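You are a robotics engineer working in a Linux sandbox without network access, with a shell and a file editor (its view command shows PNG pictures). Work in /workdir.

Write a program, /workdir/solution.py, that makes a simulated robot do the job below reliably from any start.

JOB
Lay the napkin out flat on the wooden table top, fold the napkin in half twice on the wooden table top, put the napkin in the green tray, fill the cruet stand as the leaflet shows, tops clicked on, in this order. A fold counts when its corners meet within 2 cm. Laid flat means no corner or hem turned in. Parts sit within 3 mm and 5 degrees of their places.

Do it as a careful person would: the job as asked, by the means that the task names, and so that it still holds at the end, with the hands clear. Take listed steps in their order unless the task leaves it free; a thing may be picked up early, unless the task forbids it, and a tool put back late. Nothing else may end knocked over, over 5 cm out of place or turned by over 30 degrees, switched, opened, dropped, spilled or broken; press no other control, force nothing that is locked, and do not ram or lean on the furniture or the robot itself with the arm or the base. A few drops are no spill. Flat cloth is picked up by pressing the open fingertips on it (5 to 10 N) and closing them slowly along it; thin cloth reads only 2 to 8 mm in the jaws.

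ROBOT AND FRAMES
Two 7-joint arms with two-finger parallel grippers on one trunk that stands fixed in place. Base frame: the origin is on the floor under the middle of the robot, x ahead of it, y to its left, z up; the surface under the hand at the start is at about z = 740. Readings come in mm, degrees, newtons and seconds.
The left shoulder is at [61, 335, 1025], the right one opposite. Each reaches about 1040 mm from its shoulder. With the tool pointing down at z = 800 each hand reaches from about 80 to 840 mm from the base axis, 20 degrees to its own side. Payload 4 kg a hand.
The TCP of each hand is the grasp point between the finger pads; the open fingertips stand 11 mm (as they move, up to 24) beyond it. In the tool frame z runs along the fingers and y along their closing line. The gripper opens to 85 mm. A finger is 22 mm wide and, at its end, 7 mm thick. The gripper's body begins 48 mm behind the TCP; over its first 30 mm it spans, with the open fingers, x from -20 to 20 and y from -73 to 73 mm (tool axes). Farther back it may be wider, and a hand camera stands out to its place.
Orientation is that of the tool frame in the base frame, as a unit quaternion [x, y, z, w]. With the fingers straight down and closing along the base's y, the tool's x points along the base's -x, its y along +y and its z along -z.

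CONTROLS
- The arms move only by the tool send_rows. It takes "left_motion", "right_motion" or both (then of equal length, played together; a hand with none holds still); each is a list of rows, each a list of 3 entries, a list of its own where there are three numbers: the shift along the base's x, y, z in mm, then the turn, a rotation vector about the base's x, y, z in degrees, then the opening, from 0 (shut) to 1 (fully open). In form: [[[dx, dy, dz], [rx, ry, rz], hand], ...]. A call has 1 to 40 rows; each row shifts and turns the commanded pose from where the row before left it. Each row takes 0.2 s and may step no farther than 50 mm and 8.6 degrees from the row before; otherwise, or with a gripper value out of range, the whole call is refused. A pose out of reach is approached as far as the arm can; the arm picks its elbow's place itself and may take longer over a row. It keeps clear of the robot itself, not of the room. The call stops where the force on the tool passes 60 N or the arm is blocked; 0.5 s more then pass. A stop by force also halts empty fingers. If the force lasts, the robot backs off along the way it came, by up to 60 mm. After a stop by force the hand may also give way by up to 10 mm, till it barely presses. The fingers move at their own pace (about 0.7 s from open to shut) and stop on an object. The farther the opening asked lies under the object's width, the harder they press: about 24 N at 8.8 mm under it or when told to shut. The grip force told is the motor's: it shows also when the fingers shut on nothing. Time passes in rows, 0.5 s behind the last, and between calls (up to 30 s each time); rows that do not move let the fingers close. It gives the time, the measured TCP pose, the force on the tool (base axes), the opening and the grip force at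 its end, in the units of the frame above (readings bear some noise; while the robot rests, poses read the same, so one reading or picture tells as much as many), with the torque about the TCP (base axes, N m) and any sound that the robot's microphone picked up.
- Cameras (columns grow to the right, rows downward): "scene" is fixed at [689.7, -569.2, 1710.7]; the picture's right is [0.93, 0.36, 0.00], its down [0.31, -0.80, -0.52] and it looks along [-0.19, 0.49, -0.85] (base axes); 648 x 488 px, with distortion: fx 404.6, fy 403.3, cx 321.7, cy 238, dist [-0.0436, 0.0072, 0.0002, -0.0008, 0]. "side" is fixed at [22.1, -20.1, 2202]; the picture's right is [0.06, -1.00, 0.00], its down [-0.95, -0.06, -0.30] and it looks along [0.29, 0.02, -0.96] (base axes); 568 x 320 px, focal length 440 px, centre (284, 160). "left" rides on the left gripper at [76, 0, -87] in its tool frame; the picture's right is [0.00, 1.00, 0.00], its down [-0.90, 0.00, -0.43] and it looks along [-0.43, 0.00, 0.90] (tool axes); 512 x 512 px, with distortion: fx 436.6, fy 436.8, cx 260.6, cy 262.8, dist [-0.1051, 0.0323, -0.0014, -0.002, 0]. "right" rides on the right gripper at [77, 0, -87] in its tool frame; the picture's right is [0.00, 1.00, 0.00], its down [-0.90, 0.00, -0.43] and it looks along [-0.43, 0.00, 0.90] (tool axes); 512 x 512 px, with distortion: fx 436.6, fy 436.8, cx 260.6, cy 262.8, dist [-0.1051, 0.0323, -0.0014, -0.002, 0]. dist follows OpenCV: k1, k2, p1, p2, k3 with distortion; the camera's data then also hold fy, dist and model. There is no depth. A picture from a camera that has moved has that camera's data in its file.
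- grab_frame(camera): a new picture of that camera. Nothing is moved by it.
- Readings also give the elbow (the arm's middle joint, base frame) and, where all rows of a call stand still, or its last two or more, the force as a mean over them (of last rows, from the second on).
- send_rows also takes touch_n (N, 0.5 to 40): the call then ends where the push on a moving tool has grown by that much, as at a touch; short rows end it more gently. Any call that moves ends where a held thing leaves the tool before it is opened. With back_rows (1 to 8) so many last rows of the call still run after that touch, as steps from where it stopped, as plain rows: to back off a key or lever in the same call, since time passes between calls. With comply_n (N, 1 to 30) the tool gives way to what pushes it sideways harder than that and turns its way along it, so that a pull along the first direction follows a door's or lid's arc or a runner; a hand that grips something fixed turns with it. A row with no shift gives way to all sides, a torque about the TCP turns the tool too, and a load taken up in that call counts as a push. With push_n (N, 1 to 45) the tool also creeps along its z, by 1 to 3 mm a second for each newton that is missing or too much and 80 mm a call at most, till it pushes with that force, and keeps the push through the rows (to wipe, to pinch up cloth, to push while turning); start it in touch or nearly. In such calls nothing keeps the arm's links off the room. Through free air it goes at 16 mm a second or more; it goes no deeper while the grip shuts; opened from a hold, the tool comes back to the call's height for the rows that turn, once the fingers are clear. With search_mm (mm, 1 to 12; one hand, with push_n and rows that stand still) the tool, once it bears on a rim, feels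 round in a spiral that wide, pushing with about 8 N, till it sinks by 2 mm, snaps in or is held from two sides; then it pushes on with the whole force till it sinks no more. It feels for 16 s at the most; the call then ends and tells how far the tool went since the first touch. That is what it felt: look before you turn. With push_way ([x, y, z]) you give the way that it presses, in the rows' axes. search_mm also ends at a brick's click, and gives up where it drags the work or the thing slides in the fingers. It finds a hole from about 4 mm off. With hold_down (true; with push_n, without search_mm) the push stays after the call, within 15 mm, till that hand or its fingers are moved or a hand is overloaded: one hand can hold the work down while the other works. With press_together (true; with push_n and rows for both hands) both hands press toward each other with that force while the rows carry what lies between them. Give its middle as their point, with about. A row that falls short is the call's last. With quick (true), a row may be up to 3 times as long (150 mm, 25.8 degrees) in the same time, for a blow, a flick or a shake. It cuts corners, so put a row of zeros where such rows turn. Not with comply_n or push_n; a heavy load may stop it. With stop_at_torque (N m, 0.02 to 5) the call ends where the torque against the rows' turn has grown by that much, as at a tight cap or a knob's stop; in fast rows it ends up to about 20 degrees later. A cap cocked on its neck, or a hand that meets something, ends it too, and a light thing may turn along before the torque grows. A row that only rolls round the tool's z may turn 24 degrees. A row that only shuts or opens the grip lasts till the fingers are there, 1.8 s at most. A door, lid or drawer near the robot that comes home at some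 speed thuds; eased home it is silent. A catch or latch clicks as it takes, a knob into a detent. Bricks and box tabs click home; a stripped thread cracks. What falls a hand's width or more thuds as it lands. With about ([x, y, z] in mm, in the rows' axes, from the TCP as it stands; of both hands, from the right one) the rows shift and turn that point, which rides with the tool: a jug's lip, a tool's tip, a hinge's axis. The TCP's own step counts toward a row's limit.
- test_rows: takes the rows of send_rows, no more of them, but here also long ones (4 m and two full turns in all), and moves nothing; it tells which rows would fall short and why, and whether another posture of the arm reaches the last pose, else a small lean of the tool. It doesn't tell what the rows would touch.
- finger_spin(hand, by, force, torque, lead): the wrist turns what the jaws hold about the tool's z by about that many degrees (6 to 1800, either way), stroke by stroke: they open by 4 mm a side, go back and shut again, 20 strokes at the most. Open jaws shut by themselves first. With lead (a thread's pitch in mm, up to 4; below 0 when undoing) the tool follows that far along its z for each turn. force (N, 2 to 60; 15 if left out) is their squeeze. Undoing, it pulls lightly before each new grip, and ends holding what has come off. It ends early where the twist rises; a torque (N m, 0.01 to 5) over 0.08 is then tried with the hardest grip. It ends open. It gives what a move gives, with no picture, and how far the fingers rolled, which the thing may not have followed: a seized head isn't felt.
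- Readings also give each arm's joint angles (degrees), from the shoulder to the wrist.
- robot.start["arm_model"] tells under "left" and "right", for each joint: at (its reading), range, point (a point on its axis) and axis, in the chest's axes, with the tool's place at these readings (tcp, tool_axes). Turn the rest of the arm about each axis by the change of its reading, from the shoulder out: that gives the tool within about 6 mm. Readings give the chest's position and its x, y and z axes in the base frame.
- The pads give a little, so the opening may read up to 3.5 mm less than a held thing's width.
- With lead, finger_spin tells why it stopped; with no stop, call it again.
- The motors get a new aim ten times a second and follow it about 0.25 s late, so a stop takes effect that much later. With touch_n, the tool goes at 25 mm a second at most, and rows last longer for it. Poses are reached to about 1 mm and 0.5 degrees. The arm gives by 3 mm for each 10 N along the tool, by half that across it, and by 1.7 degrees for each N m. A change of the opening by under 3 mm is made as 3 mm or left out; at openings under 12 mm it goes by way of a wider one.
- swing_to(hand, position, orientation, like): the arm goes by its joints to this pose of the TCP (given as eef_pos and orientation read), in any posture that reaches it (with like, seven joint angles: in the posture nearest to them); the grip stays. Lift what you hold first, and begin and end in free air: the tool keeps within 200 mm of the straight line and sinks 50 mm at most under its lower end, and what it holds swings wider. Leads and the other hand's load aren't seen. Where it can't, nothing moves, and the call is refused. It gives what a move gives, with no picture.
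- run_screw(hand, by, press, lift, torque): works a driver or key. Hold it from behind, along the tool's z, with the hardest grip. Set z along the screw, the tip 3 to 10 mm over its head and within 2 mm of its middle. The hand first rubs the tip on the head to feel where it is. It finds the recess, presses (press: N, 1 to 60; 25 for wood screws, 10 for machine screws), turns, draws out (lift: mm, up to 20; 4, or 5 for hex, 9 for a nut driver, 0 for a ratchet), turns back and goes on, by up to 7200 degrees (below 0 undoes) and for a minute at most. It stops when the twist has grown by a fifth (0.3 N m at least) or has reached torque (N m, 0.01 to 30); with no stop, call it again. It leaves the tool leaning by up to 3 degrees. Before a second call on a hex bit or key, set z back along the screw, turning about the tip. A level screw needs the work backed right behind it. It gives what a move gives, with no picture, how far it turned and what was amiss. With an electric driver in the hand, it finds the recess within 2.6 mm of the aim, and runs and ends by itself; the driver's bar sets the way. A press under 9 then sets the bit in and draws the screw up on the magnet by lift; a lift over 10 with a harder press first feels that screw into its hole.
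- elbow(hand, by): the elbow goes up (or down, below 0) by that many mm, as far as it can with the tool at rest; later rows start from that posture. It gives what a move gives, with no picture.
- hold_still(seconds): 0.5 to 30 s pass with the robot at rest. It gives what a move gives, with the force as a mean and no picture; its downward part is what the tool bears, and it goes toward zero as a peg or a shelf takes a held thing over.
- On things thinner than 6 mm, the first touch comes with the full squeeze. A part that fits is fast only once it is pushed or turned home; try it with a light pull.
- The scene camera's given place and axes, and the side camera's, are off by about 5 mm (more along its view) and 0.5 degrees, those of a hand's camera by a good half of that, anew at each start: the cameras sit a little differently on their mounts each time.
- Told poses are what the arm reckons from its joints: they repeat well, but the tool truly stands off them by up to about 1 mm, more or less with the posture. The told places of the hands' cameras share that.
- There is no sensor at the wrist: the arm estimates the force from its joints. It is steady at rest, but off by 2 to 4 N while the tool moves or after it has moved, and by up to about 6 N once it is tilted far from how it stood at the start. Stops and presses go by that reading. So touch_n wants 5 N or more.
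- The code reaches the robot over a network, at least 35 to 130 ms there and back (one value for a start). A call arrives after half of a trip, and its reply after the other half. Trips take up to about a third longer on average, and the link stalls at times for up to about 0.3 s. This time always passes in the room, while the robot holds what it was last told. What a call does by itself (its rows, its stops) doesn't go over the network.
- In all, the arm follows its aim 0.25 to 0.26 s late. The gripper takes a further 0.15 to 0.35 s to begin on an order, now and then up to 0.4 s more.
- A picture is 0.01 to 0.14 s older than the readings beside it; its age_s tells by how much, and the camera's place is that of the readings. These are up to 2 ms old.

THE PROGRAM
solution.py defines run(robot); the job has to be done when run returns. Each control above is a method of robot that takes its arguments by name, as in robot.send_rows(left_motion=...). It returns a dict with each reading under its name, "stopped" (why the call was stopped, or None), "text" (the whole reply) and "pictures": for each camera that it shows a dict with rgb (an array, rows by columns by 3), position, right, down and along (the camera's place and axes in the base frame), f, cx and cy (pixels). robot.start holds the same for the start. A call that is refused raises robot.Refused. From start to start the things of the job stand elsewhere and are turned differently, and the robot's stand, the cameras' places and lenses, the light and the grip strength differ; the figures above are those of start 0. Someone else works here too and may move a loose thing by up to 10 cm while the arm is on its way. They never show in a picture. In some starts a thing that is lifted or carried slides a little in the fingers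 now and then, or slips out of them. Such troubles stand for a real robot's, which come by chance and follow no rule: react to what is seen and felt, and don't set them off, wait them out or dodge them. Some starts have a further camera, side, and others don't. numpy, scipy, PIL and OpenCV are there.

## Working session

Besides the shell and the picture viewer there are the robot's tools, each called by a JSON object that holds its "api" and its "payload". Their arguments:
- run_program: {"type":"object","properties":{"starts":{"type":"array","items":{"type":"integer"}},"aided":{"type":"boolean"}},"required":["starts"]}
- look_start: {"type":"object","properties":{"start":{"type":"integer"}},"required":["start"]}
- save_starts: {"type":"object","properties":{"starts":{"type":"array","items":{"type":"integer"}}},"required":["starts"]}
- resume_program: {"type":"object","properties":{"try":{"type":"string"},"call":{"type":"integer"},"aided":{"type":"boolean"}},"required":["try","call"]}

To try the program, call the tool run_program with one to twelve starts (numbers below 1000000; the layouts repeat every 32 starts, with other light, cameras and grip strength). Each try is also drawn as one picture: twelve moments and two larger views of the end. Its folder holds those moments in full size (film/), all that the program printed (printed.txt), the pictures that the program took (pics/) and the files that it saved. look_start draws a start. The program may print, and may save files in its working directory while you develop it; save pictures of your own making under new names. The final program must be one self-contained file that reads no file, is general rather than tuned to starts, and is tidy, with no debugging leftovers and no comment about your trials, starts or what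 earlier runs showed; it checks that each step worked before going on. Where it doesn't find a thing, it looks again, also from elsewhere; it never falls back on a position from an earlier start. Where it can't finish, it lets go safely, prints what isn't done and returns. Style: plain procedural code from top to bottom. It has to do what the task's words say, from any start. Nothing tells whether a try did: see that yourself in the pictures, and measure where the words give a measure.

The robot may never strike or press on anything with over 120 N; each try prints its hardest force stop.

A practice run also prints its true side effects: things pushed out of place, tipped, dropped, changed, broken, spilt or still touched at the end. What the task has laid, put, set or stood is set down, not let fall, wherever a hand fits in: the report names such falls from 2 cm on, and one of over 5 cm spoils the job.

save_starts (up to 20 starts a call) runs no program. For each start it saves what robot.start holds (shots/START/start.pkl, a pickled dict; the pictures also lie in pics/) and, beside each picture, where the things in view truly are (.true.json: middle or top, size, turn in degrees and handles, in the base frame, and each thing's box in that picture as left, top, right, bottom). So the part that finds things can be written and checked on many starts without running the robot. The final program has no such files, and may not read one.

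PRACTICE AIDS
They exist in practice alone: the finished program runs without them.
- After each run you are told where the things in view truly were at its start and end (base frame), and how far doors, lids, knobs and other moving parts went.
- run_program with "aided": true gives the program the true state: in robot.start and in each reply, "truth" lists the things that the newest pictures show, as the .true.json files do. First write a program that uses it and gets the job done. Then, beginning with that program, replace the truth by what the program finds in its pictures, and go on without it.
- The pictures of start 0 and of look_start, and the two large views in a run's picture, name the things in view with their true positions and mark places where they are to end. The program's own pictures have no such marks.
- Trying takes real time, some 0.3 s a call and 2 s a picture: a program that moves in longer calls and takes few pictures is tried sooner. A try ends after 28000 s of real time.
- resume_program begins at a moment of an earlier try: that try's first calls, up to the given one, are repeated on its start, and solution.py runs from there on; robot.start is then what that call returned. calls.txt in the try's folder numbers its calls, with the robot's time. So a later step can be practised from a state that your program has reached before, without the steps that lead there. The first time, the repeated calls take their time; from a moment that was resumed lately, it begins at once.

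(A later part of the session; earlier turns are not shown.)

View /workdir/view/a.png

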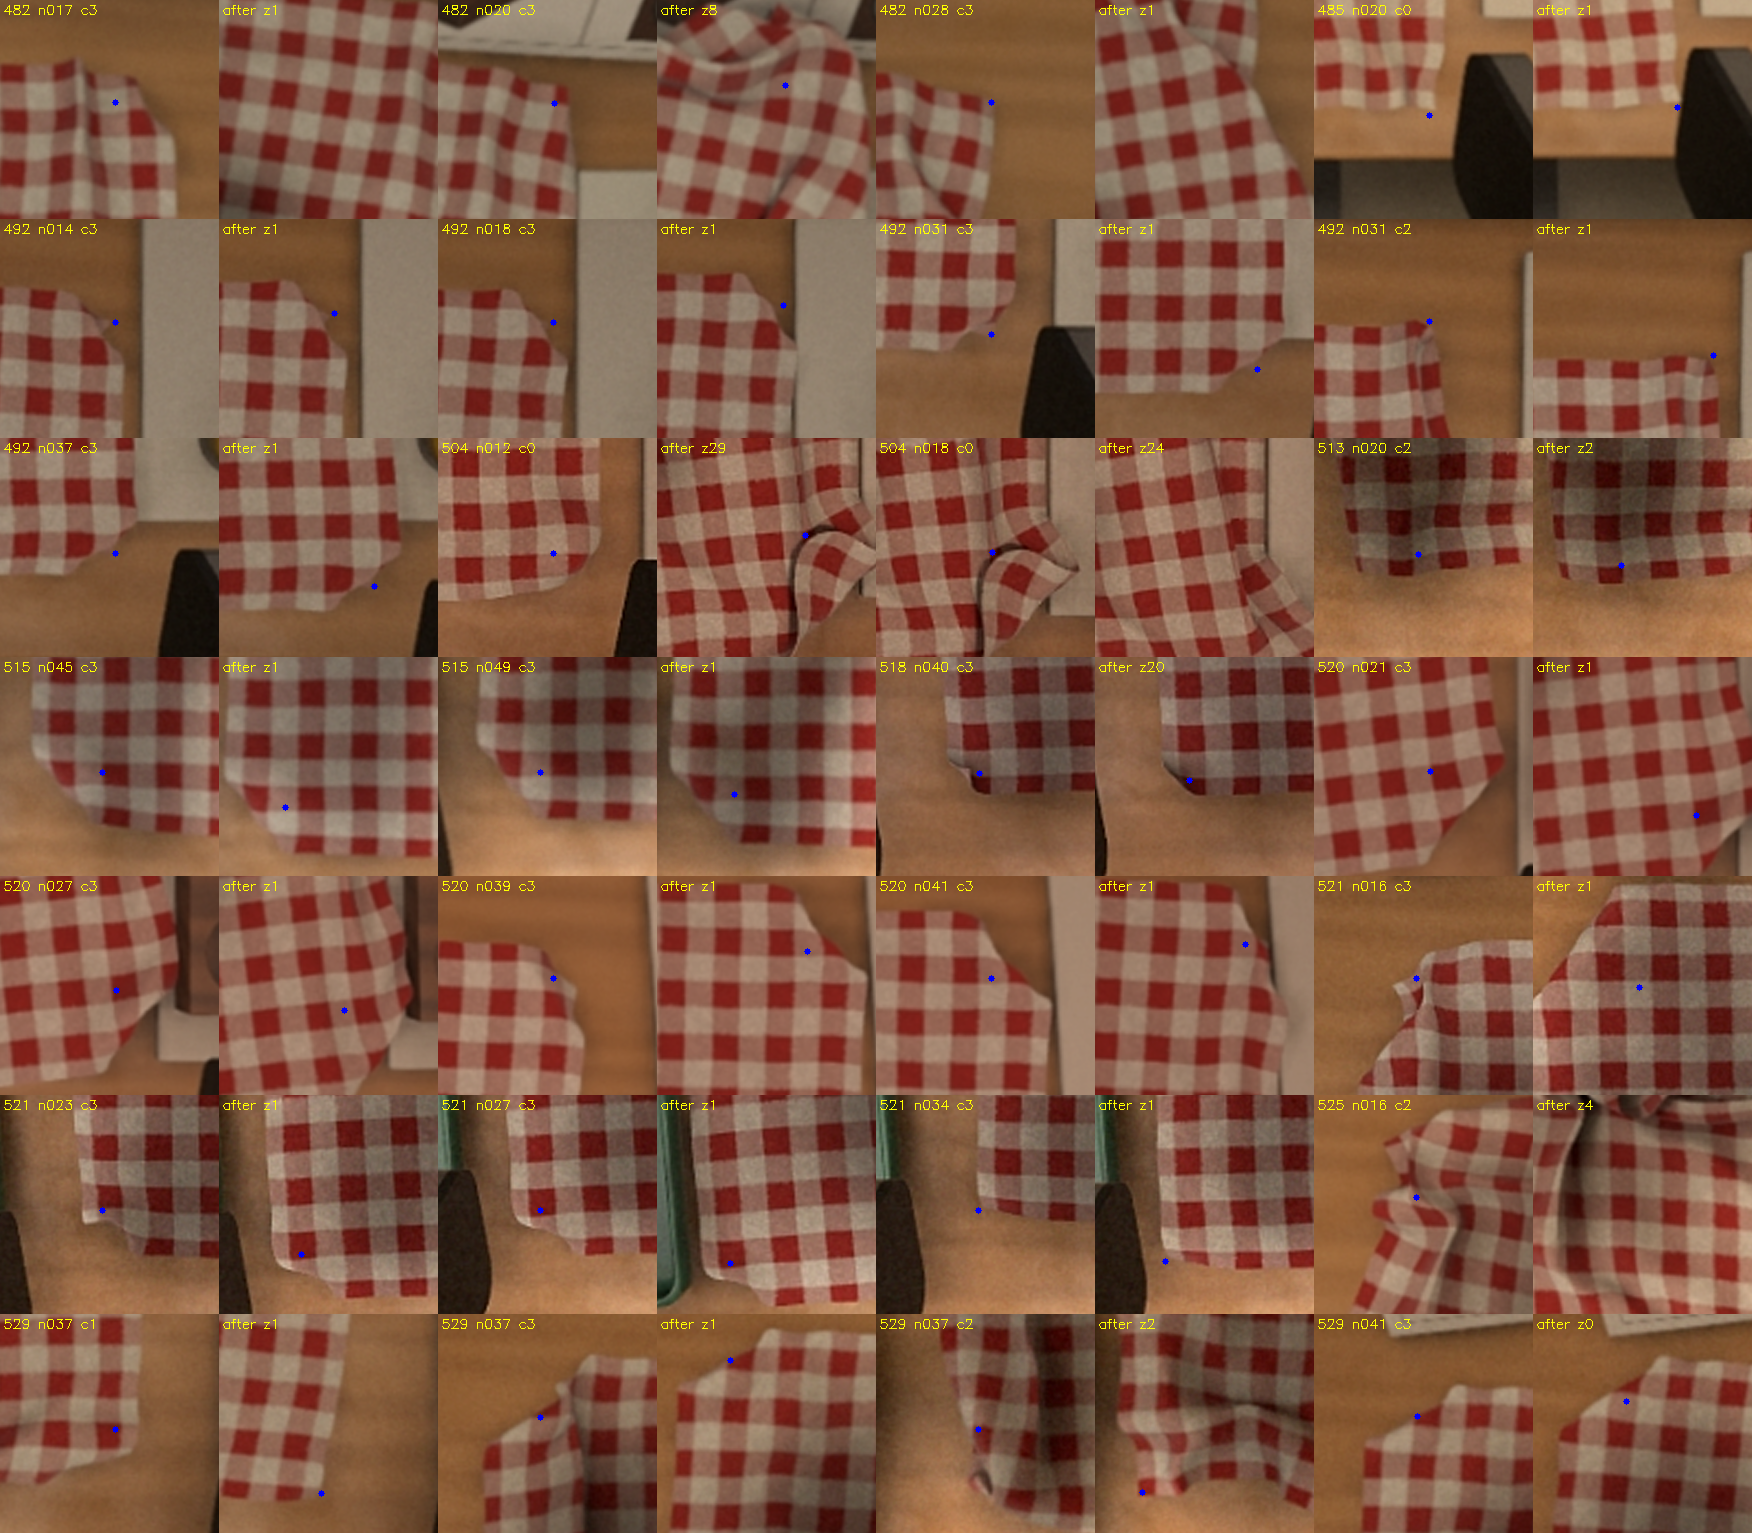

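```bash
cd /workdir; ls dev/x*.py; cat dev/p5_parts.py; sed -n 1,22p dev/p4_survey.py; sed -n 75,193p dev/p4_survey.py
```

```text
dev/x1.py
dev/x10.py
dev/x2.py
dev/x3.py
dev/x4.py
dev/x5.py
dev/x6.py
dev/x7.py
dev/x7base.py
dev/x8.py
dev/x9.py
dev/xcloth.py
dev/xlib.py


# ---------------------------------------------------------------- handling the parts

# The leaflet, seen from above: oil, cheese, chili and vinegar stand anticlockwise in the wells.
WELLS = {"oil cruet": 0, "cheese shaker": 1, "chili shaker": 2, "vinegar cruet": 3}
CAPS = {"first pourer": "oil cruet", "second pourer": "vinegar cruet", "first top": "cheese shaker", "second top": "chili shaker"}
# Where the fingers cross a part's axis, how far their tips pass it, and how deep the part goes into its place.
GRIP = {"cruet": (56.0, 10.0), "shaker": (46.0, 10.0), "pourer": (9.0, 7.0), "top": (8.0, 5.5)}
SINKS = {"cruet": 21.0, "shaker": 21.0, "pourer": 10.0, "top": 10.0}
# The least score at which a part counts as seen in its place.
SEATED = {"cruet": 0.38, "shaker": 0.4, "pourer": 0.33, "top": 0.7}


def seat_of(name):
    """Where the foot of a part belongs."""
    if name in CAPS:
        return seat_of(CAPS[name]) + UP * (height_of(CAPS[name]) - SINKS[KINDS[name]])
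    stand = state["stand"]
    well = stand["foot"][:2] + direction(stand["yaw"] + 45 + 90 * WELLS[name]) * WELL_SPACING / np.sqrt(2)
    return at_height(well, stand["foot"][2] + STAND[2] - SINKS[KINDS[name]])


def tilt_of(axis):
    return np.degrees(np.arccos(np.clip(axis[2], -1, 1)))


def ways_to_take(axis, to_set_upright):
    """Orientations of the hand that close squarely on a part, with how awkward each is."""
    toward, tilt = heading(axis), tilt_of(axis)
    if tilt < 45:
        tipped = turn(unit(np.cross(UP, axis)) * tilt)
        return [(abs(pitch) / 2, tipped @ tool_axes(yaw, direction(yaw) * pitch))
                for yaw in range(0, 360, 15) for pitch in (0, 10, -10, 20, -20, 30, -30)]
    if to_set_upright:
        return [((tilt - lean) / 15, tool_axes(yaw, -direction(toward) * lean))
                for yaw in (toward, toward + 180) for lean in (0, 15, 30, 45, 60) if tilt - lean < 100]
    return [(abs(pitch) / 6 + abs(roll) / 2, turn(axis * roll) @ tool_axes(yaw, direction(yaw) * pitch))
            for yaw in (toward, toward + 180) for pitch in (0, 15, -15, 30, -30) for roll in (0, 8, -8, 16, -16)]


def as_held(name, part, point, axes):
    """A part in the frame of the hand that has closed on it, with balls that cover it."""
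    foot, axis = (part["foot"] - point) @ axes * [1, 0, 1], unit(part["axis"] @ axes * [1, 0, 1])
    load = [(*(foot + axis * along), radius) for radius, low, high in SHAPES[KINDS[name]]
            for along in np.linspace(low + min(radius, high - low) / 2, high - 3, 4)]
    return {"name": name, "foot": foot, "axis": axis, "load": np.array(load)}


def pose_to_put(held, foot, yaw, lying=False):
    """The hand's pose that has the held part's foot at a point, upright or lying."""
    pitch = np.degrees(np.arctan2(held["axis"][0], -held["axis"][2]))
    axes = tool_axes(yaw, direction(yaw) * (pitch - lying * np.copysign(90, pitch)))
    return foot - axes @ held["foot"], axes


def can_stand(held):
    """Whether the held part could be set upright on the table."""
    return held["name"] not in CAPS and held["axis"][2] < -0.6


def yaws_to_seat(held):
    """The yaws at which the hand has room to set the held part in its place, the best first."""
    name, plans = held["name"], []
    for yaw in range(0, 360, 15):
        point, axes = pose_to_put(held, seat_of(name), yaw)
        poses = [(point + UP * up, axes) for up in (0, 30, 70)]
        if all(comfortable("right", *pose) for pose in poses):
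            room = hand_room(poses, 2 * radius_of(name) + 12, [name, CAPS.get(name)])
            plans += [(abs(wrap(yaw - bearing("right", point))) / 40 - min(room, 12), yaw)] * (room > 0)
    return [yaw for _, yaw in sorted(plans)]


def plan_grasps(name, part, to_set_upright):
    """Poses and openings that take a part, those with the most room about first."""
    along, past = GRIP[KINDS[name]]
    width = 2 * radius_of(name)
    to_turn_up = to_set_upright and tilt_of(part["axis"]) > 45
    plans = []
    for awkward, axes in ways_to_take(part["axis"], to_set_upright):
        point = part["foot"] + part["axis"] * along + axes[:, 2] * (past - fingertip_reach(width))
        if not comfortable("right", point, axes):
            continue
        if to_turn_up and len(yaws_to_seat(as_held(name, part, point, axes))) < 2:
            if not can_stand(as_held(name, part, point, axes)):
                continue
            awkward += 12
        swing = abs(wrap(yaw_and_lean(axes)[0] - bearing("right", point)))
        options = []
        for spare in (22, 11):
            lift = max(2.0 - min(floor_room(point, axes, width), floor_room(point, axes, width + spare)), 0)
            poses = [eased("right", point + UP * (lift + up), axes) for up in (0, 20, 50, 100)]
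            room = hand_room(poses, width + spare, [name])
            if room > (2 if to_turn_up else -3) and lift < 9:
                options.append((awkward + swing / 40 + 1.5 * lift - min(room, 10) - spare / 4, poses[0], width + spare))
        plans += sorted(options, key=lambda plan: plan[0])[:1]
    return [plan[1:] for plan in sorted(plans, key=lambda plan: plan[0])]


def take(name, to_set_upright):
    """Closes the hand on a part and lifts it a little. Returns how it sits in the hand, or None if it is not to be had."""
    part = state[name]
    top = max(part["foot"][2], (part["foot"] + part["axis"] * height_of(name))[2]) + radius_of(name) * np.hypot(*part["axis"][:2])
    for (point, axes), width in plan_grasps(name, part, to_set_upright)[:6]:
        state["grip"]["right"] = width
        above = eased("right", at_height(point, max(top + 36, point[2] + 25)), axes)
        if not travel("right", *above) and in_reach(path_to({"right": (point, axes)})):
            break
    else:
        return None
    if move("right", point + UP * 14, axes, speed=10) or move("right", point, axes, speed=5, touch_n=9):
        if position("right")[2] > point[2] + 3:
            raise Lost
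    set_grip(["right"], [0])
    if not -(11 if KINDS[name] == "pourer" else 4.5) < opening("right") - 2 * radius_of(name) < 2.5:
        raise Lost
    held = state["held"] = as_held(name, part, position("right"), orientation("right"))
    carry_on(shift(["right"], UP * 18, 8))
    return held


def carry_on(stopped):
    """Ends the carrying of a thing that is no longer in the hand, or has run into something."""
    if stopped or opening("right") < 12:
        raise Lost


def let_go(held):
    del state["held"]
    set_grip(["right"], [2 * radius_of(held["name"]) + 12])
    withdraw("right", 55)


def put_down(held, point, axes):
    """Sets the held part down with the hand at a pose; False if the arm cannot get there."""
    name = held["name"]
    stopped = travel("right", point + UP * 18, axes, 35, [name], held["load"])
    if stopped == OUT_OF_REACH:
        return False
    carry_on(stopped)
    move("right", point - UP * 7, speed=4, touch_n=6)
    point, axes = position("right"), orientation("right")
    state[name] = {"foot": point + axes @ held["foot"], "axis": axes @ held["axis"]}
    let_go(held)
    return True


def set_aside(held, clear_of_work=None):
    """Puts the held part down in a free place: a bottle upright if the grip allows it, else as it was taken."""
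    name = held["name"]
    lying = tilt_of(state[name]["axis"]) > 45 and not can_stand(held)
    radius = height_of(name) / 2 + 8 if lying else radius_of(name)
    for spot in free_spots(middle_of(name), radius, [name], clear_of_work and clear_of_work + radius)[:400:4]:
        for yaw in yaw_and_lean(orientation("right"))[0] + np.array([0, 45, -45, 90, -90]):
            axis = pose_to_put(held, spot, yaw, lying)[1] @ held["axis"]
            pose = pose_to_put(held, spot + lying * (UP * radius_of(name) - axis * height_of(name) / 2), yaw, lying)
            if comfortable("right", *pose) and hand_room([pose], 2 * radius_of(name) + 12, [name]) > 5 and put_down(held, *pose):
                return
    raise Unfinished(f"there is no free place for the {name}")


def lay_ready(held):
    """Lays the held part where, and the way round that, the hand can take it to set it upright."""
    name = held["name"]
    for spot in free_spots(state["board"]["foot"] + [-20, 230, 0], height_of(name) / 2 + 8, [name])[:600:20]:
        for toward in sorted(range(-180, 180, 20), key=lambda toward: abs(wrap(toward - bearing("right", spot) + 100))):
            axis = at_height(direction(toward), 0)
            part = {"foot": spot + UP * radius_of(name) - axis * height_of(name) / 2, "axis": axis}
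            pose = pose_to_put(held, part["foot"], toward + 180 * (held["axis"][0] < 0), lying=True)
            if comfortable("right", *pose) and len(plan_grasps(name, part, True)) > 1 and put_down(held, *pose):
                return
    set_aside(held)
    raise Unfinished(f"there is no room to set the {name} upright")


def pick_up(name, to_set_upright):
    """Takes a loose part; one that lies badly for being set upright is first laid ready."""
    for _ in range(3):
        if name not in state:
            survey([name])
        plans = plan_grasps(name, state[name], False)
        locate(name, yaw_and_lean(plans[0][0][1])[0] if plans else bearing("right", middle_of(name)))
        held = take(name, to_set_upright)
        if held:
            return held
        held = to_set_upright and tilt_of(state[name]["axis"]) > 45 and take(name, False)
        if not held:
            break
        lay_ready(held)
    raise Unfinished(f"the hand cannot get at the {name}")


def foot_height(held):
    return (position("right") + orientation("right") @ held["foot"])[2]


def hover_over_seat(held, offset):
    """Brings the held part just over its place. Returns the hand's yaw there, or None."""
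    name = held["name"]
    for yaw in yaws_to_seat(held)[:6]:
        entry = seat_of(name) + offset + UP * SINKS[KINDS[name]]
        stopped = travel("right", *pose_to_put(held, entry + UP * 28, yaw), 30, [name], held["load"])
        if stopped != OUT_OF_REACH:
            carry_on(stopped)
            if in_reach(path_to({"right": pose_to_put(held, seat_of(name), yaw)})):
                carry_on(move("right", *pose_to_put(held, entry + UP * 8, yaw), speed=10))
                return yaw
    return None


def fit_in(held):
    """Lowers the held part into its well or onto its bottle; it lets go only when the part is in."""
    name = held["name"]
    sinks = SINKS[KINDS[name]]
    for attempt in range(3):
        locate_stand((yaws_to_seat(held) + [0])[0], [name], held["load"])
        seat, offset = seat_of(name), at_height(direction(180 * attempt) * 2.5 * (attempt > 0), 0)
        yaw = hover_over_seat(held, offset)
        if yaw is None:
            break
        move("right", *pose_to_put(held, seat + offset - UP * 5, yaw), speed=4, touch_n=7)
        if foot_height(held) > seat[2] + 0.2 * sinks and opening("right") > 12:
            set_grip(["right"], [state["grip"]["right"]] * 5, push_n=10, search_mm=5, push_way=[0, 0, -1])
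        carry_on(None)
        if -4 < foot_height(held) - seat[2] < 0.28 * sinks:
            return let_go(held)
        carry_on(shift(["right"], UP * 40, 10))
    raise Lost


def press_home(name):
    """Presses a pourer or top with the fingertips until it clicks."""
    seat, clicks = seat_of(name), state["clicks"]
    point = seat + UP * (SHAPES[KINDS[name]][0][2] + fingertip_reach(14))
    options = [eased("right", point, tool_axes(yaw))[1] for yaw in bearing("right", seat) + np.arange(-90, 91, 15)]
    options.sort(key=lambda axes: -hand_room([(point, axes)], 14, [name, CAPS[name]]))
    state["grip"]["right"] = 14.0
    if all(travel("right", point + UP * 40, axes) for axes in options):
        raise Unfinished(f"the hand cannot get at the {name} to press it on")
    move("right", point + UP * 8, speed=10)
    move("right", point - UP * 5, speed=4, touch_n=6)
    for force in (25, 35, 44):
        if state["clicks"] == clicks and abs(position("right")[2] - point[2]) < 16:
            set_grip(["right"], [14] * 6, push_n=force)
    withdraw("right", 55)


def recover(from_rest):
    """Sets down what the hand still has, lifts it and looks over the table anew."""
    if "held" in state and abs(opening("right") - 2 * radius_of(state["held"]["name"])) < 10:
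        try:
            set_aside(state["held"])
        except (Lost, Unfinished):
            shift(["right"], UP * (TABLE + 20 - position("right")[2]), 5, touch_n=6)
    state.pop("held", None)
    set_grip(["right"], [min(max(opening("right") + 12, 50), FULL_OPENING)])
    withdraw("right", 60, 15)
    state["reply"] = state["robot"].hold_still(seconds=1.5)
    if from_rest:
        rest("right")
    survey()


def persist(step, *arguments):
    """Takes a step anew after a miss or a slip, and from the arm's plain posture where it found no way."""
    setbacks = 0
    while True:
        try:
            return step(*arguments)
        except (Lost, Unfinished) as reason:
            setbacks += 1 if isinstance(reason, Lost) else 3
            if setbacks > 8:
                raise Unfinished(str(reason) or "it was missed or lost again and again") from reason
            recover(isinstance(reason, Unfinished))


def sits_in_place(name):
    """Whether any of a few looks from outside the stand shows the part in its place."""
    seat, kind = seat_of(name), KINDS[name]
    feet = seat + np.mgrid[-4:5, -4:5, :1].reshape(3, -1).T
    for swing in (0, 60, -60):
        picture = look_closely(seat + UP * MIDDLE[kind], heading(seat - state["stand"]["foot"]) + swing)
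        match, in_view = part_match(picture, name, feet, np.tile(UP, (len(feet), 1)), 1.0)
        if (match * (in_view > 0.5)).max() > SEATED[kind]:
            return True
    return False


def note_placed(name):
    state["placed"].append(name)
    state[name] = {"foot": seat_of(name), "axis": UP}


def mount(name):
    """Puts a part in its place. A bottle has to be seen there, and a pourer or top has to be heard to click."""
    held = name not in state["placed"] and pick_up(name, True)
    clicks = state["clicks"]
    if held:
        fit_in(held)
        note_placed(name)
    for _ in range(3):
        if name in CAPS and state["clicks"] == clicks:
            press_home(name)
        locate_stand(yaw_and_lean(orientation("right"))[0])
        if name in CAPS and state["clicks"] > clicks:
            return
        if not sits_in_place(name):
            state["placed"].remove(name)
            del state[name]
            survey()
            if name in state or name in CAPS:
                raise Lost
            note_placed(name)
        if name not in CAPS:
            return
    raise Unfinished(f"the {name} did not click on")


def in_work_area(name):
    part = state[name]
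    ends = np.array([part["foot"], part["foot"] + part["axis"] * height_of(name)])
    return outside_work_area(ends[:, :2]).min() < radius_of(name) + (45 if ends[:, 2].max() > TABLE + 60 else 12)


def park_part(name):
    if name in state and in_work_area(name):
        set_aside(pick_up(name, False), 50)


def stand_is_parked():
    stand = state["stand"]
    corners = stand["foot"][:2] + direction(stand["yaw"] + 45 + np.arange(4) * 90).T * STAND[0] / np.sqrt(2)
    level = board_distance(stand["foot"][:2]) < -25 or board_distance(corners).min() > 2 and board_distance(stand["foot"][:2]) > 68
    return level and outside_work_area(corners).min() > 5 and 355 < distance(stand["foot"], SHOULDER["right"]) < 560


def park_stand():
    """Takes the stand by two opposite wells and sets it level, clear of the work area."""
    for _ in range(3):
        point = state["stand"]["foot"] + UP * 31
        poses = [eased("right", point, tool_axes(state["stand"]["yaw"] + 45 + 90 * quarter)) for quarter in range(4)]
        poses = [pose for pose in poses if comfortable("right", *pose)]
        axes = max(poses, key=lambda pose: min(hand_room([pose], FULL_OPENING, ["stand"]), 12)
                   - abs(wrap(yaw_and_lean(pose[1])[0] - bearing("right", point))) / 40)[1]
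        state["grip"]["right"] = FULL_OPENING
        locate_stand(yaw_and_lean(axes)[0])
        if stand_is_parked():
            return
        stand = state["stand"]
        yaw = stand["yaw"] + 45 + 90 * round((yaw_and_lean(axes)[0] - stand["yaw"] - 45) / 90)
        point, axes = eased("right", stand["foot"] + UP * 31, tool_axes(yaw))
        point = at_height(point - 20 * axes[:, 2], point[2])
        if travel("right", point + UP * 35, axes):
            raise Lost
        move("right", point + UP * 12, speed=10)
        move("right", point, speed=5, touch_n=8)
        if position("right")[2] > point[2] + 4:
            raise Lost
        set_grip(["right"], [0])
        if abs(opening("right") - 50.5) > 4:
            raise Lost
        hold = position("right")[2] - stand["foot"][2]
        load = np.array([(x, y, hold - 16, 15) for x in range(-80, 81, 16) for y in range(-80, 81, 16) if abs(x) + abs(y) <= 80], float)
        carry_on(shift(["right"], UP * 16, 8))
        for spot in free_spots(stand["foot"], 94, ["stand"], 105)[:200:20]:
            if travel("right", spot + UP * (hold + 16), axes, 20, ["stand"], load) != OUT_OF_REACH:
                break
        shift(["right"], UP * (TABLE + hold - 8 - position("right")[2]), 4, touch_n=6)
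        stand["foot"] = position("right") - UP * hold
        set_grip(["right"], [62])
        withdraw("right", 50)
    raise Unfinished("the stand could not be set aside")


def fill_stand():
    """The leaflet's order: cruets, shakers, pourers, tops."""
    rest("left")
    survey()
    persist(park_stand)
    for name in KINDS:
        if name in CAPS and CAPS[name] not in state["placed"]:
            print(f"Not done: mounting the {name} (its bottle is not in the stand)")
        else:
            attempt(f"mounting the {name}", persist, mount, name)


# ---------------------------------------------------------------- keeping track of things

# The least score at which a thing counts as seen.
SURE = {"cruet": 0.4, "shaker": 0.42, "top": 0.62, "pourer": 0.5, "stand": 0.16}
# Places over the table, from the board's middle, from which the right camera looks for things.
VIEWPOINTS = [(40, -220), (40, 120), (-90, -60), (190, -120), (-90, -330), (20, 330), (190, -380)]
REST = {"left": np.array([480.0, 400.0, 1050.0]), "right": np.array([480.0, -430.0, 1050.0])}


def rest(hand):
    """Takes an empty hand to its place of rest, and its arm back to a plain posture if it has wound itself up."""
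    state["grip"][hand] = FULL_OPENING
    stuck = travel(hand, REST[hand], tool_axes(0.0))
    if stuck:
        withdraw(hand, max(1020 - position(hand)[2], 0))
    joints = reading(hand, "joint angles")
    if (stuck or min(joints[1], joints[5]) < 0 or abs(joints[4]) > 100) and position(hand)[2] > 960:
        pose = {"position": REST[hand].tolist(), "orientation": Rotation.from_matrix(tool_axes(0.0)).as_quat().tolist()}
        state["reply"] = state["robot"].swing_to(hand=hand, **pose, like=[0, 20, 0, 80, 0, 80, 0])



def sightings(pictures, name):
    """The places where the pictures show a loose part of this name's kind, the surest first."""
    pictures = [without_placed(picture) for picture in pictures]
    places = [middle_of(name)[:2]] if name in state else []
    places += [place for picture in pictures for place in likely_places(picture, name)]
    avoid = [(state["stand"]["foot"], STAND[0] / 2)] if "stand" in state else []
    found = []
    for part in find_part(pictures, name, places, avoid):
        part["middle"] = part["foot"] + part["axis"] * MIDDLE[KINDS[name]]
        if part["score"] > SURE[KINDS[name]] and all(distance(part["middle"], other["middle"]) > 16 for other in found):
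            found.append(part)
    return found


def twin_of(name):
    return next((other for other in KINDS if other != name and KINDS[other] == KINDS[name] and name.split()[1] == other.split()[1]
                 and KINDS[name] in ("top", "pourer")), None)


def note_parts(pictures):
    """Notes where the pictures show the parts that are still loose."""
    loose = [name for name in KINDS if name not in state["placed"]]
    for name in loose:
        twins = [other for other in loose if other in (name, twin_of(name))]
        if name == twins[0]:
            found = sightings(pictures, name)
            for other in twins:
                state.pop(other, None)
            state.update(zip(twins, found))


def note_stand(stand):
    """Keeps the count of the wells as the stand is seen anew."""
    if "stand" in state:
        stand["yaw"] = state["stand"]["yaw"] + wrap(stand["yaw"] - state["stand"]["yaw"], 90)
    state["stand"] = stand
    for name in state["placed"]:
        state[name] = {"foot": seat_of(name), "axis": UP}


def survey(wanted=(), pictures=()):
    """Looks over the table, and on from other places as long as a wanted thing is missing."""
    pictures = list(pictures)
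    for count, offset in enumerate(VIEWPOINTS, 1):
        pictures.append(view_from("right", state["board"]["foot"][:2] + offset))
        if count >= 2:
            stand = search_stand(pictures)
            if stand["score"] > SURE["stand"]:
                note_stand(stand)
            note_parts(pictures)
            if all(name in state for name in wanted):
                return pictures
    raise Unfinished("not found: " + ", ".join(name for name in wanted if name not in state))


def first_look():
    """Finds the board, the tray and the leaflet from high above, then all the loose things."""
    follow(path_to({"left": (np.array([450.0, 200.0, 1200.0]), tool_axes(bearing("left", [450, 200]))),
                    "right": (np.array([450.0, -450.0, 1200.0]), tool_axes(bearing("right", [450, -450])))}))
    for hand in HANDS:
        raise_elbow(hand)
    pictures = []
    for x, left, right in ((570, 130, -500), (600, 230, -380), (570, 40, -600)):
        follow(path_to({"left": looking_down(np.array([x, left, 1400.0])), "right": looking_down(np.array([x, right, 1400.0]))}))
        pictures += [look(hand) for hand in HANDS]
        state["board"] = find_patch(pictures, "grey", BOARD, TABLE + BOARD[2], np.array([500, -375]), 200, (-4, 0, 4))
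        near = state["board"]["foot"][:2] + [-80, 610]
        state["tray"] = find_patch(pictures, "tray", TRAY, TABLE + TRAY[2] - 2, near, 150, range(-30, 31, 5))
        state["leaflet"] = find_leaflet(pictures)
        if all(state[name]["score"] > 0.45 for name in ("board", "tray", "leaflet")):
            break
    else:
        raise Unfinished("the board, the tray or the leaflet was not found")
    rest("left")
    survey((), pictures)


def locate(name, yaw):
    """Fixes the place of a loose part from close by; searches for it if it is no longer where it was."""
    state["grip"]["right"] = FULL_OPENING
    for _ in range(5):
        if name not in state:
            survey([name])
        expected, twin = middle_of(name), twin_of(name)
        found = sightings([look_closely(expected, yaw)], name)
        if twin in state and len(found) == 1 and distance(found[0]["middle"], middle_of(twin)) < 12 < distance(found[0]["middle"], expected):
            found = []
        if not found:
            del state[name]
            yaw += 75
            continue
        found.sort(key=lambda part: distance(part["middle"], expected))
        state[name] = found[0]
        if len(found) > 1 and twin and twin not in state["placed"]:
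            state[twin] = found[1]
        if distance(found[0]["middle"], expected) < 35:
            return
    raise Unfinished(f"the {name} was not found")


def locate_stand(yaw, ignore=(), load=None):
    """Fixes the stand's place from close by; with a load in the hand it only notes a clear change."""
    for _ in range(4):
        expected = state["stand"]
        pictures = [look_closely(expected["foot"] + UP * (STAND[2] + 40 * bool(state["placed"])), yaw, ignore, load)]
        stand = find_stand(pictures, grid_about(expected["foot"], 8, 4, expected["yaw"] + np.arange(-4, 5, 4)))
        wider = find_stand(pictures, grid_about(expected["foot"], 112, 7, range(0, 90, 9))) if stand["score"] < 0.22 else stand
        if wider["score"] > max(stand["score"] + 0.05, SURE["stand"]):
            note_stand(wider)
        elif stand["score"] > SURE["stand"] or load is not None:
            if load is None:
                note_stand(stand)
            return
        else:
            survey()
            yaw += 60
    raise Unfinished("the stand was not found")
```

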